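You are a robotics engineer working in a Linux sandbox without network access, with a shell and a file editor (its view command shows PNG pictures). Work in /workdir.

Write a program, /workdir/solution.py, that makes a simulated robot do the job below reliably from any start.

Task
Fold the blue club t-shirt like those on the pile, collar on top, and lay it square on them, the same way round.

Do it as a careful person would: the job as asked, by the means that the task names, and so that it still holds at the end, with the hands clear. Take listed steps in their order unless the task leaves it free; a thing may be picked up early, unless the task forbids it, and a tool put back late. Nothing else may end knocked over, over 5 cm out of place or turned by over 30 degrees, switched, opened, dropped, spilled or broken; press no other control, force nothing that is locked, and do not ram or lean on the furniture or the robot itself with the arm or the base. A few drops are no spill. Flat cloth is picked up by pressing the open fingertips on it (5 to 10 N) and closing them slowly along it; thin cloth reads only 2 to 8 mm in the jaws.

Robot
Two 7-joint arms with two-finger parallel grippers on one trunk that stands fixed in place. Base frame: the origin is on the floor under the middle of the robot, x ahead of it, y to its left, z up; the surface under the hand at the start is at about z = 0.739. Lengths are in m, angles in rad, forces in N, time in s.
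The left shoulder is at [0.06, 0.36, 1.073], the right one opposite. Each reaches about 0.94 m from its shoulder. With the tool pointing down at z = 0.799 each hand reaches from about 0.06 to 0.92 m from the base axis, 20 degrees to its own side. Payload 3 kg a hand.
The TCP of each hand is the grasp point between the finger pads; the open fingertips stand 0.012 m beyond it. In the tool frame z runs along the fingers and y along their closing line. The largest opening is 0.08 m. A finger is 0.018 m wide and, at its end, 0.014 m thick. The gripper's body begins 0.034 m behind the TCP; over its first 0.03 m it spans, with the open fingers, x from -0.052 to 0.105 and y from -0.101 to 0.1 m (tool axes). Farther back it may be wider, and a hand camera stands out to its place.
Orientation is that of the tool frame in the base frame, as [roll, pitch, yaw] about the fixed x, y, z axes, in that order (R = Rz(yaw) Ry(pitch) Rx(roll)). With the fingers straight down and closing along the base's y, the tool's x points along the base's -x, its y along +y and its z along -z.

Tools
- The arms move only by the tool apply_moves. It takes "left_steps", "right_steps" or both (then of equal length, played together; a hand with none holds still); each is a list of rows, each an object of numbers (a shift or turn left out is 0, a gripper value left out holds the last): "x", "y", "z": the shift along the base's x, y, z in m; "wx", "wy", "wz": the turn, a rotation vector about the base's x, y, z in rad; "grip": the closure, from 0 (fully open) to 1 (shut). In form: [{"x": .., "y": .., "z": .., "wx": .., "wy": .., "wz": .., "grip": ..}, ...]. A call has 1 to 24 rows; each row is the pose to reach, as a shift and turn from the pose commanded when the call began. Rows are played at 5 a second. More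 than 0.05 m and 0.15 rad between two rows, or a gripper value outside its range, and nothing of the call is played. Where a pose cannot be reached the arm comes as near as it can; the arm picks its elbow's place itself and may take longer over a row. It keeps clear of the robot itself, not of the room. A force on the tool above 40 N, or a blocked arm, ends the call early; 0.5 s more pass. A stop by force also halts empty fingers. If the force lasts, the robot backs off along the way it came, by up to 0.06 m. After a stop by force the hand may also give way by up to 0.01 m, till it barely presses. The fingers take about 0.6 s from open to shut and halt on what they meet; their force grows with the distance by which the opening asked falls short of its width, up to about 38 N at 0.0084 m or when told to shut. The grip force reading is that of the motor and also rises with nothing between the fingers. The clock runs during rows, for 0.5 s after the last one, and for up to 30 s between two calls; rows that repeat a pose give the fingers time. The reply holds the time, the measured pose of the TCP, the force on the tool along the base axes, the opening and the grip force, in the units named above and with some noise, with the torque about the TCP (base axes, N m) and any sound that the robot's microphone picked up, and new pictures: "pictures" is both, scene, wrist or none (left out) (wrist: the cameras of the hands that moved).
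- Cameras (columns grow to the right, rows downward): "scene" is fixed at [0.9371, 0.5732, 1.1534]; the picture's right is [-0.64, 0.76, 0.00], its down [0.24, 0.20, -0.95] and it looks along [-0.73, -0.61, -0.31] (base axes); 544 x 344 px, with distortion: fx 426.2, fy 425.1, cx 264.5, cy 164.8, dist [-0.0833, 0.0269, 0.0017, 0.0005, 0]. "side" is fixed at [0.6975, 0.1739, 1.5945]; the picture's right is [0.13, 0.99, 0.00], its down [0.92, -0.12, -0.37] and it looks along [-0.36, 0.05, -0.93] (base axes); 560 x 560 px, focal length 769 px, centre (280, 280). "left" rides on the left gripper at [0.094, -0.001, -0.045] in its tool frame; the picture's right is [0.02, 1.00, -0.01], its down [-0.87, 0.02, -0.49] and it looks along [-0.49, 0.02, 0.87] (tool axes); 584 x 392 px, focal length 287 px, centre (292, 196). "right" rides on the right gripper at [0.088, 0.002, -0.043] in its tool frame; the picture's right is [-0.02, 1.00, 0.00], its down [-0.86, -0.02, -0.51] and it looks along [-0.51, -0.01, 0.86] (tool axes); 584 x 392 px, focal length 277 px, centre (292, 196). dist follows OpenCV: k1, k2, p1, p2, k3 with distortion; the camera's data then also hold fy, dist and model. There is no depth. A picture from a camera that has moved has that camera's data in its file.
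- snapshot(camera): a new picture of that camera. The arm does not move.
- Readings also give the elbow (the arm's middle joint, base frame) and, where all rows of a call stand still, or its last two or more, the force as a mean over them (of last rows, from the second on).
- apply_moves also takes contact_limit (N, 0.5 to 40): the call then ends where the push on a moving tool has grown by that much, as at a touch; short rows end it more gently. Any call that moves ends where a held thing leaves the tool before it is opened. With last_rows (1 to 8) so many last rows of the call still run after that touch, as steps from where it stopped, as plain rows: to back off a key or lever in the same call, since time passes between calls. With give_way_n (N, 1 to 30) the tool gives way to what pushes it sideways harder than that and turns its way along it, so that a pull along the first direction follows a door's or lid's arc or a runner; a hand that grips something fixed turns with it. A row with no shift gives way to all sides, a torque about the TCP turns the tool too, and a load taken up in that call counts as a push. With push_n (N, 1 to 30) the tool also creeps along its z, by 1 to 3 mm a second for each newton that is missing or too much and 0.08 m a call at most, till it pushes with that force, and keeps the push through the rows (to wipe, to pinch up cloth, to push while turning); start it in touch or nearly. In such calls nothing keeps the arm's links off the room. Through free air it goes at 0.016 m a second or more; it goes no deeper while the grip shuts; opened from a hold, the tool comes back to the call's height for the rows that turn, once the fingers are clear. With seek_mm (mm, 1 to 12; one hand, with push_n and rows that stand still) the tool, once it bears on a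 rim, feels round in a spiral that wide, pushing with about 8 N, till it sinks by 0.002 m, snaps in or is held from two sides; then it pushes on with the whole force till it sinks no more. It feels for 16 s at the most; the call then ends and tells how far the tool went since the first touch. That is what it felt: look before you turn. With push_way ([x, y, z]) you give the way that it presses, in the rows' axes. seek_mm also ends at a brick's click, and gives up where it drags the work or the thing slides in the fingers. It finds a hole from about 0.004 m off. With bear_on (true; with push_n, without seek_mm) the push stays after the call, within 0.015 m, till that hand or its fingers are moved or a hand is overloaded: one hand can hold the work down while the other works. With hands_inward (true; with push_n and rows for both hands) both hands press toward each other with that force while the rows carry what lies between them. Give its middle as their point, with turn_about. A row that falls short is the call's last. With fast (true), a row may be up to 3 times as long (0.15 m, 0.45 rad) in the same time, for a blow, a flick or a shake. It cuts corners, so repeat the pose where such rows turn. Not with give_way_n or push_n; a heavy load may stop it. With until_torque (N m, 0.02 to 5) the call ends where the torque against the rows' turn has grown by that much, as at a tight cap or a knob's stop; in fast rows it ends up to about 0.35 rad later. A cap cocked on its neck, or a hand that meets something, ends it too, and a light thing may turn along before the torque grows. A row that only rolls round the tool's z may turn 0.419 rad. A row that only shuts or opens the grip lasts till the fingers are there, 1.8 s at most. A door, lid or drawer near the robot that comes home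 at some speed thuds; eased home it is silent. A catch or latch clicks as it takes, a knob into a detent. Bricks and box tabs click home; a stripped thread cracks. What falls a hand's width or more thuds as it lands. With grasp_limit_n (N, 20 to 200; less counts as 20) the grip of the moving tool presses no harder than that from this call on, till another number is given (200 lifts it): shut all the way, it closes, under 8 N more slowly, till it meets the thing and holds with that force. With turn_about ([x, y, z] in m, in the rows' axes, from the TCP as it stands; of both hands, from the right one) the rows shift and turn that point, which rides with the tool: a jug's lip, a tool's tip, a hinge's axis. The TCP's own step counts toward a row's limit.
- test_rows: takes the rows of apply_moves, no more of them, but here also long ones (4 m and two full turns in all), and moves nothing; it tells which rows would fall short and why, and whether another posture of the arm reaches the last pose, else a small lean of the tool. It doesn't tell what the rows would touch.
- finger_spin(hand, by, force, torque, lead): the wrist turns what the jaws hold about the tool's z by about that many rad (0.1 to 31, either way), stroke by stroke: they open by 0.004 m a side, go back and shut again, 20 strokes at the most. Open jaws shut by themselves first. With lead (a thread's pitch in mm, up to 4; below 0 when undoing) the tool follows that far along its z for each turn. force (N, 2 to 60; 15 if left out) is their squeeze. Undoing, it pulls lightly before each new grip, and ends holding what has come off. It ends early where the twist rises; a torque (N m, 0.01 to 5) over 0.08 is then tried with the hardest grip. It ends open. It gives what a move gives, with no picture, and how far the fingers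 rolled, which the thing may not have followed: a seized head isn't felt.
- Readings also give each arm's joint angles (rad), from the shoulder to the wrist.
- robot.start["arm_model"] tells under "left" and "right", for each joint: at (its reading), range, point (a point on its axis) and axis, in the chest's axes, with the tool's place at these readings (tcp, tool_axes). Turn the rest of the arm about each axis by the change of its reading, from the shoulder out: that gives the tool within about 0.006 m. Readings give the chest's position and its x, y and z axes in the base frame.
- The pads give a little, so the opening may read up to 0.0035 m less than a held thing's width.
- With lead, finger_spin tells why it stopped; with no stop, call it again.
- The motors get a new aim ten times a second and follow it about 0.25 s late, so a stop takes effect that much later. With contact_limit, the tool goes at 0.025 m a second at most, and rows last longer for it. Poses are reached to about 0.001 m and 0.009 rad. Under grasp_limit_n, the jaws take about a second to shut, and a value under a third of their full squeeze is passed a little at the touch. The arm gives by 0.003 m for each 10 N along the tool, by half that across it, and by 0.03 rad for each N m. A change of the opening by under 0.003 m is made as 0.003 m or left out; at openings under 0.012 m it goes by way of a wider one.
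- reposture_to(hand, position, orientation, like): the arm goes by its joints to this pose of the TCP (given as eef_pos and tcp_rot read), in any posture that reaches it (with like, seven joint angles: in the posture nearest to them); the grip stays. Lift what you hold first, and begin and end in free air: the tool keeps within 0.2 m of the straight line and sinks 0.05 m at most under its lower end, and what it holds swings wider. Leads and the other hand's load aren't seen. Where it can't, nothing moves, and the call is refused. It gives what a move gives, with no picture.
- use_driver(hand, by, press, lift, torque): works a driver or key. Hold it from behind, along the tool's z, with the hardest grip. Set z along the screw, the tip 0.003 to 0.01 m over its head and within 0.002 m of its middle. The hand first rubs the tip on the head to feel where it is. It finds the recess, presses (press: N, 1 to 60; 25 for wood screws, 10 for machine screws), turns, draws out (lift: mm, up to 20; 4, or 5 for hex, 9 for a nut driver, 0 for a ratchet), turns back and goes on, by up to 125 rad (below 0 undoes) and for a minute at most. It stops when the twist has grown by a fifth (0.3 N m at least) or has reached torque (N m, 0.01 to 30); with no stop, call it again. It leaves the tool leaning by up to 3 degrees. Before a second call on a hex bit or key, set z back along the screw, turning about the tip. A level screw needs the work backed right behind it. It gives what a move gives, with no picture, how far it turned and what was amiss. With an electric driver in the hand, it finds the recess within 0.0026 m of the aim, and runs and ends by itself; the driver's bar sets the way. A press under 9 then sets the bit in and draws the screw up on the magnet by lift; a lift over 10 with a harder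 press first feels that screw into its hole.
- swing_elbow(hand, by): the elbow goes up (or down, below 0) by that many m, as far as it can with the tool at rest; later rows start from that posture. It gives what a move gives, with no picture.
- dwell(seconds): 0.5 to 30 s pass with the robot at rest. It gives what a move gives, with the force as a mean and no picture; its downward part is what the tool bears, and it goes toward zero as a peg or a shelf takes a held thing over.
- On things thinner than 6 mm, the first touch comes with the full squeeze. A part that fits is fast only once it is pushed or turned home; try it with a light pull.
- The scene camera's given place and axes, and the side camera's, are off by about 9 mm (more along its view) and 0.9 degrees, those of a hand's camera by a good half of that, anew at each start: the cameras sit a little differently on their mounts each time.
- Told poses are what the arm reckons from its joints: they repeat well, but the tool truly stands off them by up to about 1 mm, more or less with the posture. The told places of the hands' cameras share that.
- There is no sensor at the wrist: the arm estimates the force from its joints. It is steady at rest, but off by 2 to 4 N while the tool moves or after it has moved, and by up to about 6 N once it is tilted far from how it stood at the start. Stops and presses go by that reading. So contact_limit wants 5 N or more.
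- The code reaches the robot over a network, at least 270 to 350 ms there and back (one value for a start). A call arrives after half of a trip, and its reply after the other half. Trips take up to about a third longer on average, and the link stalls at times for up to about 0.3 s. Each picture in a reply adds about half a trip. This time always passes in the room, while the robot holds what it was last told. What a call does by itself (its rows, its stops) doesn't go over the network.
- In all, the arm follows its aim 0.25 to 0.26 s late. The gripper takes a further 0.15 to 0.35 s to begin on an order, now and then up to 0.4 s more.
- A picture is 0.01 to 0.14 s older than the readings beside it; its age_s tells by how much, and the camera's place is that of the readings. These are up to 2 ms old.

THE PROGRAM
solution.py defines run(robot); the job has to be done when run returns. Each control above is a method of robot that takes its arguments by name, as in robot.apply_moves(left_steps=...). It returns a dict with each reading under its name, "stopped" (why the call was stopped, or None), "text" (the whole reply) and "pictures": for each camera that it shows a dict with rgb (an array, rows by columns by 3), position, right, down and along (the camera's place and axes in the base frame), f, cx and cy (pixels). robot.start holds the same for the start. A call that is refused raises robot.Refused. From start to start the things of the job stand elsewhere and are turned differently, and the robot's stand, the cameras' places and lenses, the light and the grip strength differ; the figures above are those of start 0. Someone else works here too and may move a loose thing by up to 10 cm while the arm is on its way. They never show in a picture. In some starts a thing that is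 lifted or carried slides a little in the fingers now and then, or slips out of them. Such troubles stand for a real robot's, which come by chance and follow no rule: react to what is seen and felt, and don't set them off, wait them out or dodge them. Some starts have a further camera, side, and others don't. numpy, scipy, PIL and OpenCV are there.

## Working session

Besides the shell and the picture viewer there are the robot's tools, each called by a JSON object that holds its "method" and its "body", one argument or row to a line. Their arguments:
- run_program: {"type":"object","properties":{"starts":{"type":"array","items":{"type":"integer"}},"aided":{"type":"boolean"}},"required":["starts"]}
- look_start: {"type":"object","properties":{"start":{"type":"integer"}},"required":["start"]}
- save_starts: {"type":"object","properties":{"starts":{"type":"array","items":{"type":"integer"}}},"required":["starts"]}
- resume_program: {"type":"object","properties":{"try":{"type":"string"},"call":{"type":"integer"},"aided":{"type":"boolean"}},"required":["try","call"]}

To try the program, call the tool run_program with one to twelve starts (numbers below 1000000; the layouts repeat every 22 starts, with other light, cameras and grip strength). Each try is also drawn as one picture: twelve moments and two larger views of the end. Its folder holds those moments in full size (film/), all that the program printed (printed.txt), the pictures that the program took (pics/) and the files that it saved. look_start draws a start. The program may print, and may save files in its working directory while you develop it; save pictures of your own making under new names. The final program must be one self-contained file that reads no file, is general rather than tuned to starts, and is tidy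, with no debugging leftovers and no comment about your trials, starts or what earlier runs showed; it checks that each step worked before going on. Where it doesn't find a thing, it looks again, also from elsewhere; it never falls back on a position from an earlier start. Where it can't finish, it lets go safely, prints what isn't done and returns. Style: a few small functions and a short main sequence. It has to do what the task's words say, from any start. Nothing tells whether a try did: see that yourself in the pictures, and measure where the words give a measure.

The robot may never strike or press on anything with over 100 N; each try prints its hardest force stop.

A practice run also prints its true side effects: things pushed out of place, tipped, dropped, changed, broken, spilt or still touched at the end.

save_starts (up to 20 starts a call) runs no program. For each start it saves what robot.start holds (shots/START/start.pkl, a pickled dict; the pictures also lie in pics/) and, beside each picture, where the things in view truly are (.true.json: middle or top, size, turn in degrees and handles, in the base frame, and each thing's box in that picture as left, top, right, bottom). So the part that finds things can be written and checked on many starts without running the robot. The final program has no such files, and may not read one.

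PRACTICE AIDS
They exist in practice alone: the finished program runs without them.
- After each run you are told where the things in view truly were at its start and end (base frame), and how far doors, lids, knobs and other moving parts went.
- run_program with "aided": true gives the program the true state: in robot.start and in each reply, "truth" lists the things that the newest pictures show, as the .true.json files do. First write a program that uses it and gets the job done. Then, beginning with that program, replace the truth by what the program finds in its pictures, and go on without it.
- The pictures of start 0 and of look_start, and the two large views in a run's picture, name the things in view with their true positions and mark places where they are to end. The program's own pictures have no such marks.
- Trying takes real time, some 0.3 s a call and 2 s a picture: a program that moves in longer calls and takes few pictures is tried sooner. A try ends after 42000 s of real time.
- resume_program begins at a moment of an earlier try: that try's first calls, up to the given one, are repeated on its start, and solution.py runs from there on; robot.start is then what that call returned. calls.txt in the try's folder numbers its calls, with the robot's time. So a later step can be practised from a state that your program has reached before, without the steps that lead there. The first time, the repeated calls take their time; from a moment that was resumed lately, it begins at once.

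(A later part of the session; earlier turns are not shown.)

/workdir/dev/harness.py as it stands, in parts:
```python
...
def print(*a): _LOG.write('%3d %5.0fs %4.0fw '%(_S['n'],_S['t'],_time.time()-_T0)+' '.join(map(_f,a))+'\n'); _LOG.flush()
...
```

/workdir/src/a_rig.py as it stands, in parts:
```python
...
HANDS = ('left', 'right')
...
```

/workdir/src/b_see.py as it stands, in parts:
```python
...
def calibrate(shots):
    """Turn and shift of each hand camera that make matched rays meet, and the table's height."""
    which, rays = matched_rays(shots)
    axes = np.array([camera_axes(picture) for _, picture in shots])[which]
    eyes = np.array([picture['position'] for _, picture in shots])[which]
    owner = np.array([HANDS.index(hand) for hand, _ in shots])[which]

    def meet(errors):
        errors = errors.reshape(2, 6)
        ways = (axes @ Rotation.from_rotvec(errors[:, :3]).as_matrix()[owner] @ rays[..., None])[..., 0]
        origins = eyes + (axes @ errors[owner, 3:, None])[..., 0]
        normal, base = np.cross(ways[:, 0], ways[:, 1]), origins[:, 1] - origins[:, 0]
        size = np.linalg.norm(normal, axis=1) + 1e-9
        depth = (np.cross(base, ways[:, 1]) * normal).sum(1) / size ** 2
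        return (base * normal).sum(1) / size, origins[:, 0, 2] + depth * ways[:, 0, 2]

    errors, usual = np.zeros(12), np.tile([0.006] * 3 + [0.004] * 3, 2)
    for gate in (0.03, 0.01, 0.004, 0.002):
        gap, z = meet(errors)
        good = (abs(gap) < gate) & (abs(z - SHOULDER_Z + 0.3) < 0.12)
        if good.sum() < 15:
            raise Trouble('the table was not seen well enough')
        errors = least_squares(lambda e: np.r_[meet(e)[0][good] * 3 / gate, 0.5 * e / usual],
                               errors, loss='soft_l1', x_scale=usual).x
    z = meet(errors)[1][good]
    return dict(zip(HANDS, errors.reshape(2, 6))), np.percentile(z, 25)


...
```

View /workdir/v/m.png

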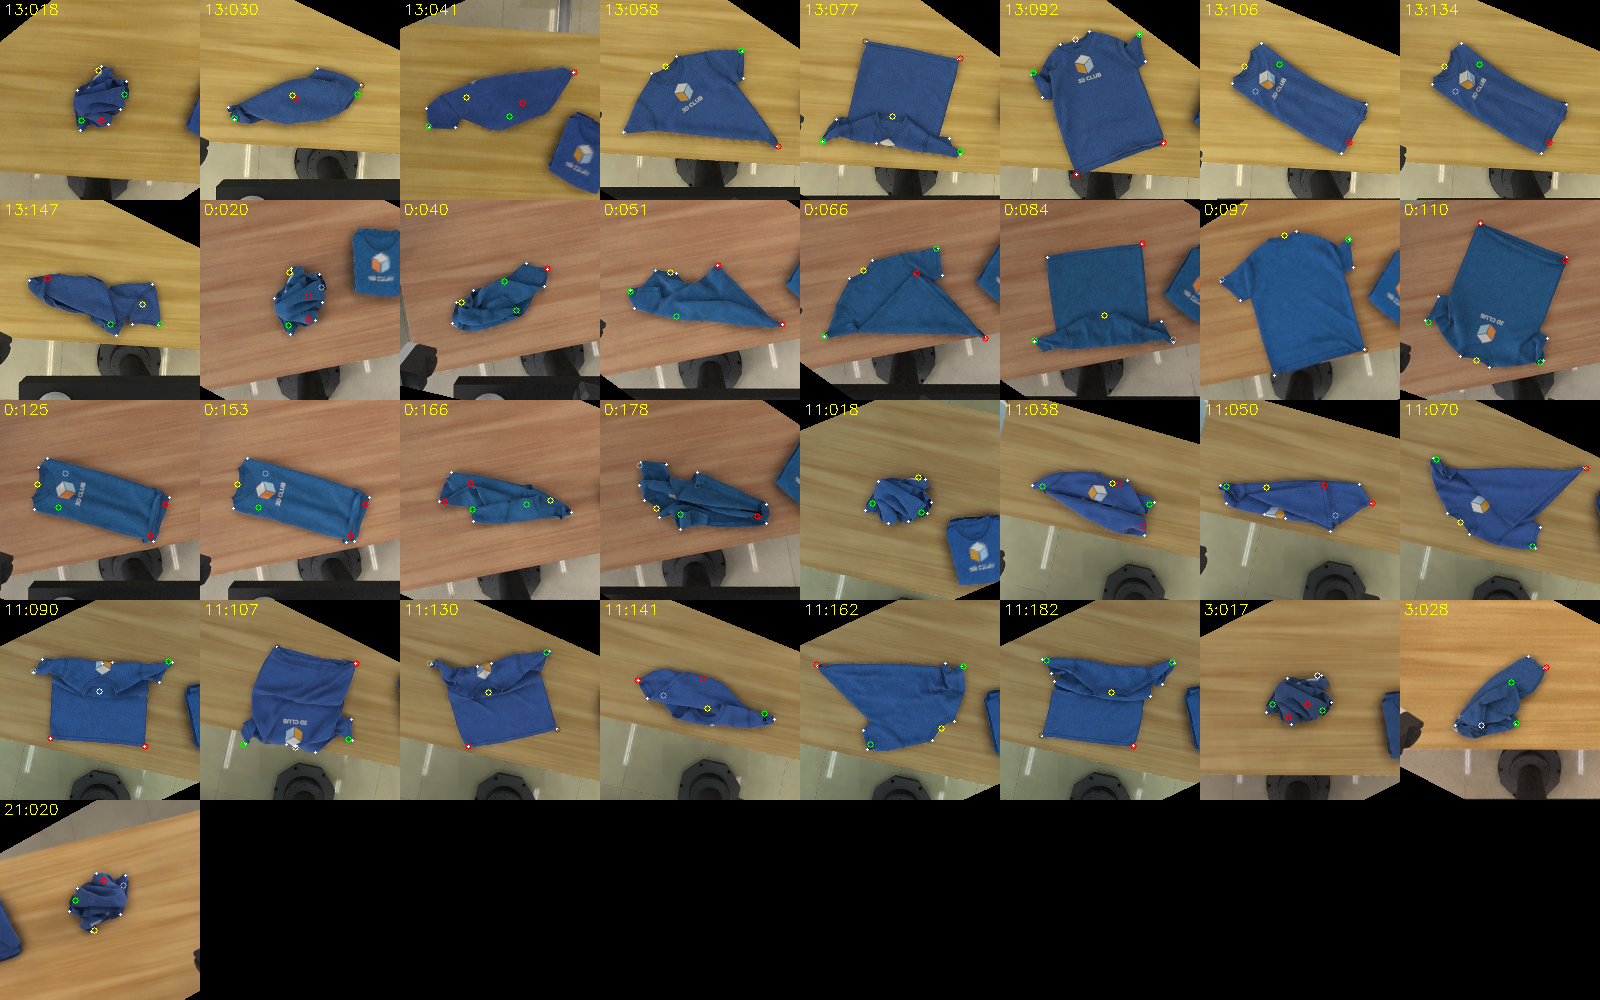

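```bash
cd /workdir && for s in 0 11; do echo "=== $s"; cut -c1-240 runs/019_start$s/log.txt | grep -v '^    ' | grep -vE '^.{20,22}= |> draw|> spread|File'; done; cat runs/019_start9/calls.txt | tr '\n' ' '
```

```text
=== 0
 18    30s   23w PILE P[(0.699,-0.214) -4] true [P[(0.701,-0.213) -2] P[(0.711,-0.225) -4]] z 0.739
 20    34s   25w SHIRT (0.569,0.074) area 0.030 up False hem 13.124 long 0.241 open None strip None 0.180
 20    34s   25w > push_pile
 27    50s   38w   = True
 29    53s   40w PILE P[(0.600,-0.391) -37] true [P[(0.602,-0.391) -36] P[(0.611,-0.397) -36]] z 0.739
 35    68s  151w   pinch {l:[(0.674,0.088) 0.028 -1.202 0.000]} {l:[4.000 34.600] r:[80.000 0.100]} [0.025]
 38    78s  273w   = [(0.400,0.475)]
 40    82s  280w SHIRT (0.473,0.323) area 0.046 up False hem 5.525 long 0.392 open None strip None 0.270
 46    95s  339w   pinch {l:[(0.572,0.170) 0.028 -1.141 0.000]} {l:[4.300 38.200] r:[80.000 0.100]} [0.014]
 49   105s  442w   = [(0.440,-0.225)]
 51   108s  446w SHIRT (0.518,0.050) area 0.069 up False hem 3.630 long 0.562 open None strip None 0.400
 52   108s  447w   lay Lay[(0.400,0.000) line 0 back 0 [0.356 0.446]] span 0.524
 57   128s  561w    stopped: stopped in row 6 (right hand): the force on the tool passed its limit at 57 N (the readings are from after the stop); the commanded pose is now the me
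 58   130s  574w   pinch {l:[(0.540,0.288) 0.028 -1.781 -0.120] r:[(0.430,-0.231) 0.028 1.361 -0.120]} {l:[3.500 37.600] r:[3.500 32.500]} [0.015 0.013]
 61   136s  630w   taut 0.560 {l:[3.500 37.700] r:[3.500 32.100]}
 64   143s  698w   = [(0.400,0.280) (0.400,-0.280)]
 66   146s  703w SHIRT (0.505,0.016) area 0.112 up False hem 5.663 long 0.577 open None strip None 0.640
 67   146s  704w   lay Lay[(0.780,0.000) line 0 back 180 [0.400 0.490]] span 0.480
 73   162s  774w   pinch {l:[(0.382,0.273) 0.028 -0.920 -0.120] r:[(0.677,-0.114) 0.028 2.222 -0.120]} {l:[4.000 35.700] r:[3.800 28.200]} [0.013 0.014]
 77   169s  845w   taut 0.544 {l:[3.800 34.900] r:[3.800 28.000]}
 79   169s  853w   lay Lay[(0.420,0.000) line 0 back 0 [0.336 0.426]] span 0.544
 82   181s  948w   = [(0.420,0.272) (0.420,-0.272)]
 84   184s  952w SHIRT (0.551,-0.028) area 0.129 up False hem 0.951 long 0.549 open None strip None 0.720
 85   184s  953w   lay Lay[(0.380,-0.075) line 15 back 15 [0.438 0.528]] span 0.312
 91   205s 1108w   pinch {l:[(0.693,0.149) 0.028 -1.440 -0.120] r:[(0.735,-0.167) 0.028 1.701 -0.120]} {l:[4.000 3.600] r:[3.000 35.200]} [0.015 0.016]
 92   209s 1140w   taut 0.312 {l:[3.000 37.800] r:[3.000 34.500]}
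 95   217s 1201w   = [(0.340,0.076) (0.420,-0.226)]
 97   222s 1205w SHIRT (0.563,-0.013) area 0.171 up False hem 0.598 long 0.573 open None strip None 0.940
 98   222s 1206w   lay Lay[(0.760,0.100) line -20 back 160 [0.438 0.528]] span 0.309
103   237s 1265w   pinch {l:[(0.309,0.074) 0.028 -1.290 -0.120] r:[(0.396,-0.230) 0.028 1.852 -0.120]} {l:[3.200 37.600] r:[3.500 32.500]} [0.015 0.015]
105   243s 1311w   taut 0.310 {l:[3.200 38.100] r:[3.400 33.000]}
108   251s 1371w   = [(0.813,0.246) (0.707,-0.046)]
110   255s 1379w SHIRT (0.584,0.166) area 0.166 up True hem 1.141 long 0.556 open P[(0.798,0.082) 159] strip None 0.930
110   255s 1379w > fold_sides
111   255s 1380w   lay Lay[(0.388,0.250) line -15 back -15 [-0.035 0.385]] span 0.393
117   278s 1510w   pinch {l:[(0.371,0.148) 0.028 -0.376 0.000] r:[(0.737,0.003) 0.028 2.766 0.000]} {l:[3.400 28.000] r:[2.400 20.100]} [0.014 0.014]
119   284s 1574w   taut 0.397 {l:[3.400 28.300] r:[2.200 20.000]}
123   294s 1682w   = True
125   298s 1686w SHIRT (0.485,0.231) area 0.090 up True hem 21.089 long 0.491 open None strip [P[(0.484,0.221) 74] 0.193] 0.510
125   298s 1686w > halve_onto_pile
127   302s 1689w PILE P[(0.600,-0.391) -37] true [P[(0.602,-0.391) -36] P[(0.611,-0.397) -36]] z 0.739
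127   302s 1689w > push_pile
129   304s 1690w    short: test_rows right hand would fall short: row 3, 4, 5, 6, 7, 8, 9 (row 3: joint 7 at its end (1 is at the shoulder); short by 0.034 m and 1.518 rad; another posture of the arm reaches the last pose)
131   306s 1692w    short: test_rows right hand would fall short: row 3, 4, 5, 6, 7, 8, 9 (row 3: joint 7 at its end (1 is at the shoulder); short by 0.034 m and 1.518 rad; another posture of the arm reaches the last pose)
133   308s 1694w    short: test_rows right hand would fall short: row 3, 4, 9, 10, 11 (row 3: joint 2, 7 at its end (1 is at the shoulder); short by 0.019 m and 1.204 rad; another posture of the arm reaches the last pose)
135   310s 1695w    short: test_rows right hand would fall short: row 3, 4, 8, 9, 10, 11, 12 (row 3: joint 2, 7 at its end (1 is at the shoulder); short by 0.019 m and 1.204 rad; another posture of the arm reaches the last pose)
135   310s 1695w   = False
135   310s 1695w > push_pile
137   312s 1697w    short: test_rows right hand would fall short: row 3, 4, 5, 6, 7, 8, 9 (row 3: joint 7 at its end (1 is at the shoulder); short by 0.034 m and 1.518 rad; another posture of the arm reaches the last pose)
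139   313s 1699w    short: test_rows right hand would fall short: row 3, 4, 5, 6, 7, 8, 9 (row 3: joint 7 at its end (1 is at the shoulder); short by 0.034 m and 1.518 rad; another posture of the arm reaches the last pose)
141   315s 1700w    short: test_rows right hand would fall short: row 3, 4, 9, 10, 11 (row 3: joint 2, 7 at its end (1 is at the shoulder); short by 0.019 m and 1.204 rad; another posture of the arm reaches the last pose)
143   317s 1702w    short: test_rows right hand would fall short: row 3, 4, 8, 9, 10, 11, 12 (row 3: joint 2, 7 at its end (1 is at the shoulder); short by 0.019 m and 1.204 rad; another posture of the arm reaches the last pose)
143   317s 1702w   = False
143   317s 1702w > push_pile
145   319s 1704w    short: test_rows right hand would fall short: row 3, 4, 5, 6, 7, 8, 9 (row 3: joint 7 at its end (1 is at the shoulder); short by 0.034 m and 1.518 rad; another posture of the arm reaches the last pose)
147   321s 1706w    short: test_rows right hand would fall short: row 3, 4, 5, 6, 7, 8, 9 (row 3: joint 7 at its end (1 is at the shoulder); short by 0.034 m and 1.518 rad; another posture of the arm reaches the last pose)
149   322s 1707w    short: test_rows right hand would fall short: row 3, 4, 9, 10, 11 (row 3: joint 2, 7 at its end (1 is at the shoulder); short by 0.019 m and 1.204 rad; another posture of the arm reaches the last pose)
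151   324s 1709w    short: test_rows right hand would fall short: row 3, 4, 8, 9, 10, 11, 12 (row 3: joint 2, 7 at its end (1 is at the shoulder); short by 0.019 m and 1.204 rad; another posture of the arm reaches the last pose)
151   324s 1709w   = False
153   327s 1711w SHIRT (0.485,0.231) area 0.090 up True hem 21.457 long 0.489 open None strip [P[(0.485,0.221) 73] 0.193] 0.510
154   327s 1714w    short: test_rows left hand would fall short: row 3, 4, 5, 6, 10, 11, 12, 13, 14 (row 3: joint 7 at its end (1 is at the shoulder); short by 0.039 m and 1.396 rad; another posture of the arm reaches the last pose)
154   327s 1714w   lay None span 0.153
154   327s 1714w   = False
161   348s 1841w   pinch {l:[(0.617,0.414) 0.028 -0.689 0.000]} {l:[4.300 33.300] r:[79.500 0.000]} [0.016]
164   359s 1927w   = [(0.520,-0.125)]
166   362s 1934w SHIRT (0.562,0.103) area 0.055 up False hem 2.324 long 0.475 open None strip None 0.320
173   385s 2056w   pinch {l:[(0.565,0.303) 0.028 -0.898 0.000]} {l:[5.000 38.200] r:[79.500 0.100]} [0.014]
176   396s 2145w   = [(0.460,-0.200)]
178   399s 2148w SHIRT (0.508,0.011) area 0.069 up False hem 2.619 long 0.504 open None strip None 0.400
179   399s 2149w   lay Lay[(0.780,0.000) line 0 back 180 [0.404 0.494]] span 0.466
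184   417s 2254w   pinch {l:[(0.632,0.211) 0.028 -1.997 -0.120] r:[(0.437,-0.219) 0.028 1.144 -0.120]} {l:[3.800 27.300] r:[5.000 38.100]} [0.014 0.015]
189   425s 2325w   taut 0.549 {l:[3.800 26.900] r:[5.000 37.900]}
191   425s 2333w   lay Lay[(0.420,0.000) line 0 back 0 [0.331 0.421]] span 0.549
194   436s 2416w   = [(0.420,0.275) (0.420,-0.274)]
196   440s 2419w Traceback (most recent call last):
RuntimeError: wall limit

196   440s 2419w END
=== 11
 16    26s   20w PILE P[(0.676,-0.296) 8] true [P[(0.676,-0.295) 10] P[(0.688,-0.298) 8]] z 0.742
 18    29s   23w SHIRT (0.855,-0.013) area 0.031 up False hem 15.729 long 0.246 open None strip None 0.180
 18    29s   23w > push_pile
 25    43s   34w   = True
 27    46s   36w PILE P[(0.695,-0.441) 7] true [P[(0.694,-0.440) 8] P[(0.709,-0.436) 7]] z 0.742
 33    62s  110w   pinch {l:[(0.826,0.102) 0.028 -1.016 -0.240]} {l:[4.100 38.900] r:[80.100 0.300]} [0.014]
 36    72s  241w   = [(0.760,0.425)]
 38    76s  248w SHIRT (0.719,0.208) area 0.058 up True hem 5.721 long 0.442 open None strip None 0.330
 45    91s  340w   pinch {l:[(0.708,0.032) 0.028 -1.254 0.000]} {l:[6.100 39.200] r:[80.100 0.000]} [0.013]
 48   102s  479w   = [(0.760,0.425)]
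 50   106s  488w SHIRT (0.708,0.212) area 0.064 up False hem 9.634 long 0.545 open None strip None 0.380
 51   106s  489w   lay Lay[(0.860,0.000) line 0 back 180 [0.300 0.463]] span 0.507
 57   127s  628w   pinch {l:[(0.749,0.483) 0.028 -1.665 -0.120] r:[(0.701,-0.028) 0.028 1.477 -0.120]} {l:[4.900 39.100] r:[3.600 30.400]} [0.013 0.015]
 61   134s  697w   taut 0.560 {l:[4.900 38.500] r:[3.600 30.500]}
 63   134s  706w   lay Lay[(0.860,0.000) line 0 back 180 [0.300 0.420]] span 0.560
 66   144s  795w   = [(0.860,0.280) (0.860,-0.280)]
 70   151s  801w SHIRT (0.772,0.024) area 0.104 up True hem 6.525 long 0.543 open None strip None 0.600
 71   151s  801w   lay Lay[(0.840,-0.025) line 0 back 180 [0.300 0.499]] span 0.453
 77   167s  895w   pinch {l:[(0.890,0.253) 0.028 -2.971 0.450] r:[(0.609,-0.094) 0.028 0.871 -0.120]} {l:[5.400 25.400] r:[3.600 35.500]} [0.017 0.014]
 81   174s  975w   taut 0.517 {l:[5.300 24.400] r:[3.600 34.900]}
 83   174s  992w   lay Lay[(0.860,0.000) line 0 back 180 [0.300 0.453]] span 0.517
 86   184s 1089w    stopped: stopped in row 7 (left hand): the force on the tool passed its limit at 40 N (the readings are from after the stop); the commanded pose is now the mea
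 86   184s 1089w Trying again: stopped in row 7 (left hand): the force on the tool passed its limit at 40 N (the readings are from after the stop); the commanded pose is now the measured one
 86   184s 1089w > put_down
 86   184s 1089w   = []
 90   192s 1102w SHIRT (0.755,-0.018) area 0.108 up False hem 0.348 long 0.517 open None strip None 0.620
 91   192s 1103w   lay Lay[(0.820,0.025) line -5 back 175 [0.300 0.528]] span 0.312
 97   216s 1218w   pinch {l:[(0.629,0.148) 0.028 -1.661 -0.120] r:[(0.601,-0.169) 0.028 1.481 -0.120]} {l:[3.100 35.800] r:[3.600 38.800]} [0.015 0.015]
100   222s 1254w   taut 0.350 {l:[3.100 35.300] r:[3.600 39.100]}
103   230s 1311w   = [(0.835,0.199) (0.805,-0.149)]
107   237s 1316w SHIRT (0.711,0.030) area 0.110 up True hem 3.160 long 0.489 open None strip None 0.650
108   237s 1316w   lay Lay[(0.840,-0.025) line 0 back 180 [0.300 0.525]] span 0.369
113   251s 1384w   pinch {l:[(0.576,0.226) 0.028 -1.554 -0.120] r:[(0.582,-0.150) 0.028 1.588 -0.120]} {l:[4.100 39.700] r:[4.400 38.600]} [0.017 0.016]
121   262s 1483w   taut 0.529 {l:[4.100 38.500] r:[4.300 37.900]}
123   262s 1492w   lay Lay[(0.860,0.000) line 0 back 180 [0.300 0.441]] span 0.529
126   272s 1605w    stopped: stopped in row 8 (right hand): the force on the tool passed its limit at 47 N (the readings are from after the stop); the commanded pose is now the me
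126   272s 1605w Trying again: stopped in row 8 (right hand): the force on the tool passed its limit at 47 N (the readings are from after the stop); the commanded pose is now the measured one
126   272s 1605w > put_down
126   272s 1605w   = []
130   278s 1623w SHIRT (0.765,0.040) area 0.101 up False hem 2.066 long 0.507 open None strip None 0.590
136   293s 1711w   pinch {l:[(0.885,0.270) 0.028 -0.397 -0.360]} {l:[5.800 29.400] r:[79.600 0.000]} [0.020]
139   304s 1828w   = [(0.620,-0.150)]
141   307s 1833w SHIRT (0.698,0.081) area 0.058 up False hem 58.345 long 0.510 open None strip None 0.340
142   307s 1834w   lay Lay[(0.860,-0.025) line 0 back 180 [0.300 0.493]] span 0.471
148   325s 1944w   pinch {l:[(0.765,0.288) 0.028 -1.862 -0.120] r:[(0.628,-0.169) 0.028 1.280 -0.120]} {l:[3.700 34.900] r:[8.500 4.100]} [0.014 0.014]
153   333s 2017w   taut 0.549 {l:[3.700 34.700] r:[5.800 34.500]}
155   333s 2024w   lay Lay[(0.860,0.000) line 0 back 180 [0.300 0.421]] span 0.549
158   343s 2100w   = [(0.860,0.274) (0.860,-0.274)]
162   351s 2106w SHIRT (0.775,-0.019) area 0.113 up False hem 6.395 long 0.533 open None strip None 0.640
163   351s 2107w   lay Lay[(0.840,-0.050) line 0 back 180 [0.300 0.512]] span 0.412
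168   365s 2164w   pinch {l:[(0.609,0.086) 0.028 -0.870 -0.120] r:[(0.868,-0.228) 0.028 2.771 0.300]} {l:[4.400 33.600] r:[4.800 38.700]} [0.014 0.019]
173   374s 2232w   taut 0.501 {l:[4.300 33.300] r:[4.800 39.400]}
175   374s 2239w   lay Lay[(0.860,0.000) line 0 back 180 [0.300 0.469]] span 0.501
178   384s 2304w    stopped: stopped in row 8 (left hand): the force on the tool passed its limit at 46 N (the readings are from after the stop); the commanded pose is now the mea
178   384s 2304w Trying again: stopped in row 8 (left hand): the force on the tool passed its limit at 46 N (the readings are from after the stop); the commanded pose is now the measured one
178   384s 2304w > put_down
178   384s 2304w   = []
182   392s 2316w SHIRT (0.762,-0.018) area 0.106 up False hem 1.507 long 0.543 open None strip None 0.600
183   392s 2317w   lay Lay[(0.820,0.025) line -5 back 175 [0.300 0.528]] span 0.300
188   411s 2385w   pinch {l:[(0.643,0.177) 0.028 -1.666 -0.120] r:[(0.614,-0.129) 0.028 1.475 -0.120]} {l:[3.100 36.300] r:[3.700 38.200]} [0.014 0.015]
191   416s 2416w   taut 0.339 {l:[3.100 36.100] r:[3.700 38.100]}
192   416s 2416w Traceback (most recent call last):
RuntimeError: wall limit

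192   416s 2416w END
1 2.3 s apply_moves 2 2.6 s snapshot 3 3.1 s snapshot 4 5.5 s apply_moves 5 5.9 s snapshot 6 6.3 s snapshot 7 9.3 s apply_moves 8 9.7 s snapshot 9 10.2 s snapshot 10 14.8 s apply_moves 11 16.6 s apply_moves 12 18.6 s apply_moves 13 20.7 s apply_moves 14 22.7 s apply_moves 15 24.8 s apply_moves 16 26.8 s apply_moves 17 29.2 s apply_moves 
```

```bash
cd /workdir && sed -n '52,58p;86,91p;112,117p' runs/019_start0/calls.txt | tr '\n' ' '; ls runs/019_start9 runs/019_start9/pics | head -40; python3 - <<'F'
import glob,json,cv2,pickle
exec(''.join(open(f'src/{f}.py').read() for f in ('a_rig','b_see')))
s=pickle.load(open('runs/016_start9/start.pkl','rb')); print(s['arm_model']['right']['range'])
shots=[(h,s['pictures'][h]) for h in HANDS]
for f in sorted(glob.glob('runs/019_start9/pics/*.png')):
    h=f.split('_')[-1][:-4]
    if h in HANDS and '000_' not in f:
        j=json.load(open(f[:-3]+'json')); print(f,list(j)); break
F
```

```text
52 109.2 s test_rows 53 113.5 s apply_moves 54 116.1 s apply_moves 55 118.1 s apply_moves 56 120.1 s apply_moves 57 128.3 s apply_moves 58 129.6 s apply_moves 86 189.6 s apply_moves 87 191.4 s apply_moves 88 193.4 s apply_moves 89 195.4 s apply_moves 90 203.8 s apply_moves 91 205.0 s apply_moves 112 261.4 s apply_moves 113 264.0 s apply_moves 114 266.0 s apply_moves 115 268.0 s apply_moves 116 276.4 s apply_moves 117 277.6 s apply_moves runs/019_start9:
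calls.txt
film
film.png
log.txt
pics
printed.txt
solution.py

runs/019_start9/pics:
000_left.json
000_left.png
000_right.json
000_right.png
000_scene.json
000_scene.png
000_side.json
000_side.png
002_left.json
002_left.png
003_right.json
003_right.png
006_left.json
006_left.png
007_right.json
007_right.png
009_left.json
009_left.png
010_right.json
010_right.png
[[-2.86234, 2.86234], [-1.72788, 1.72788], [-2.86234, 2.86234], [0.10472, 3.03687], [-2.86234, 2.86234], [-0.57596, 3.12414], [-3.64774, 2.07694]]
runs/019_start9/pics/002_left.png ['position', 'right', 'down', 'along', 'f', 'cx', 'cy', 'age_s']
```

View /workdir/runs/019_start9/film.png

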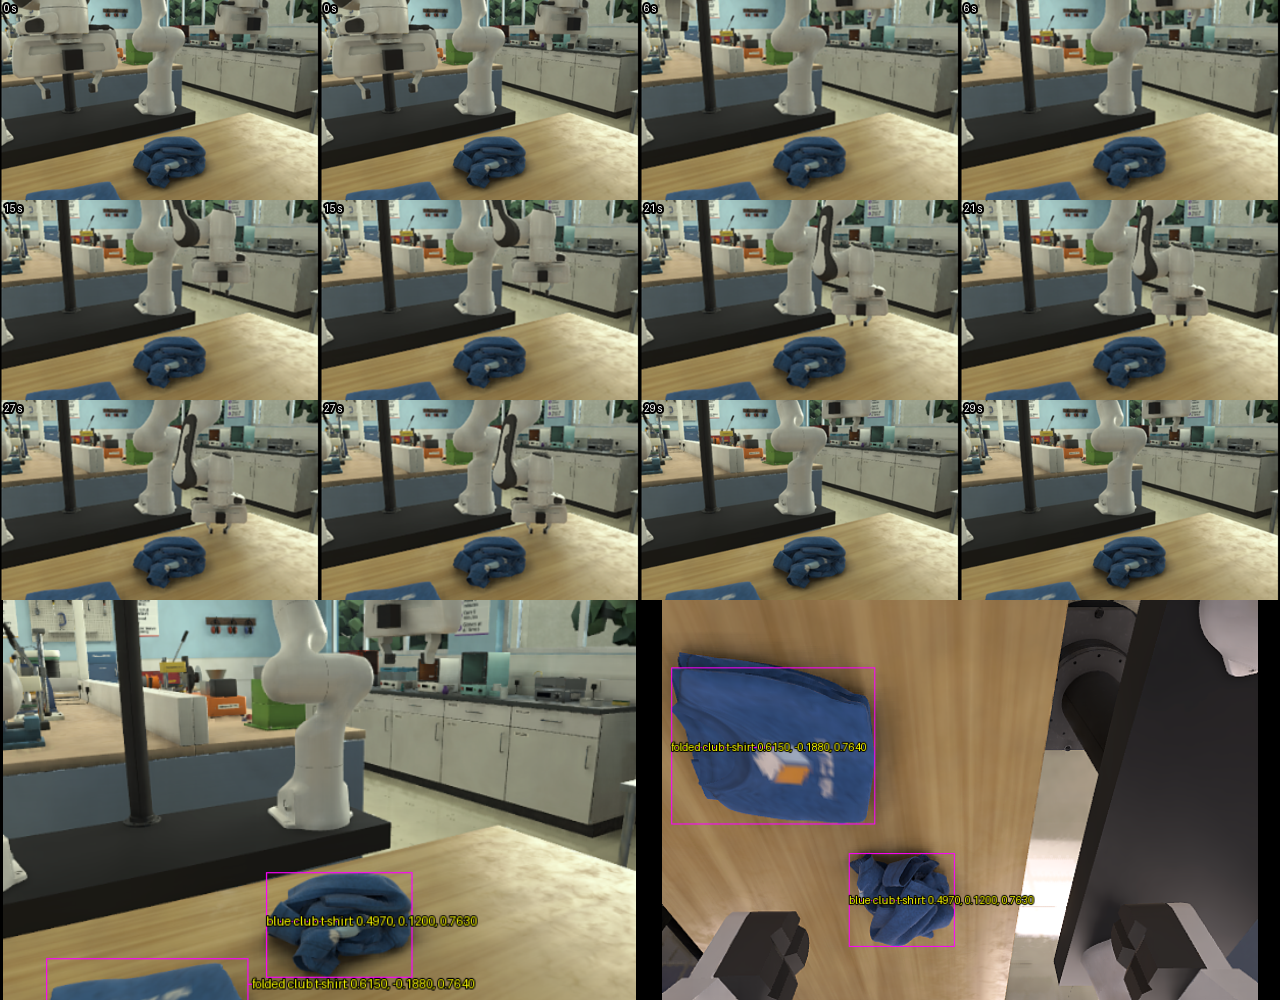

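```bash
cd /workdir && cat > dev/t6.py <<'F'
import glob,json,cv2,pickle,sys
exec(''.join(open(f'src/{f}.py').read() for f in ('a_rig','b_see')).replace("    return dict(zip(HANDS, errors","    print(len(z),np.round(np.percentile(z,[5,10,25,50,75,90]),3),end=' ')\n    return dict(zip(HANDS, errors"))
for d in sys.argv[1:]:
    shots=[]
    for f in sorted(glob.glob(d+'/pics/*.png')):
        h=f.split('_')[-1][:-4]
        if h in HANDS and len(shots)<8:
            j={k:np.array(v) for k,v in json.load(open(f[:-3]+'json')).items()}; j['rgb']=cv2.imread(f)[...,::-1].copy(); shots.append((h,j))
    e,z=calibrate(shots); print(d,round(z,3),np.round(e['left']*1000),np.round(e['right']*1000))
F
python3 dev/t6.py runs/019*
```

```text
328 [0.738 0.744 0.771 0.774 0.777 0.784] runs/019_start0 0.771 [-3.  4.  4. -3.  6. -7.] [ 8.  1.  2.  2.  6. 10.]
469 [0.739 0.745 0.773 0.775 0.778 0.781] runs/019_start11 0.773 [ 4. 14. -3. -1.  1. -0.] [ 2.  6. -8. -3. -2.  4.]
101 [0.735 0.739 0.747 0.773 0.786 0.8  ] runs/019_start13 0.747 [-6.  3.  7. -0.  1. -4.] [ 6.  6.  3.  2. -2.  8.]
196 [0.723 0.728 0.745 0.763 0.781 0.797] runs/019_start21 0.745 [ -8.   2. -13.  -3.  -3.   0.] [11.  0.  7. -1.  2.  1.]
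159 [0.733 0.737 0.75  0.772 0.778 0.793] runs/019_start3 0.75 [ 0.  5.  3. -2.  3. -1.] [ 4.  3. -5. -4. -3. -7.]
525 [0.742 0.763 0.766 0.768 0.77  0.771] runs/019_start9 0.766 [-2. -4. -5. -2. -2. -4.] [-1.  1. -5. -2.  3.  5.]
```

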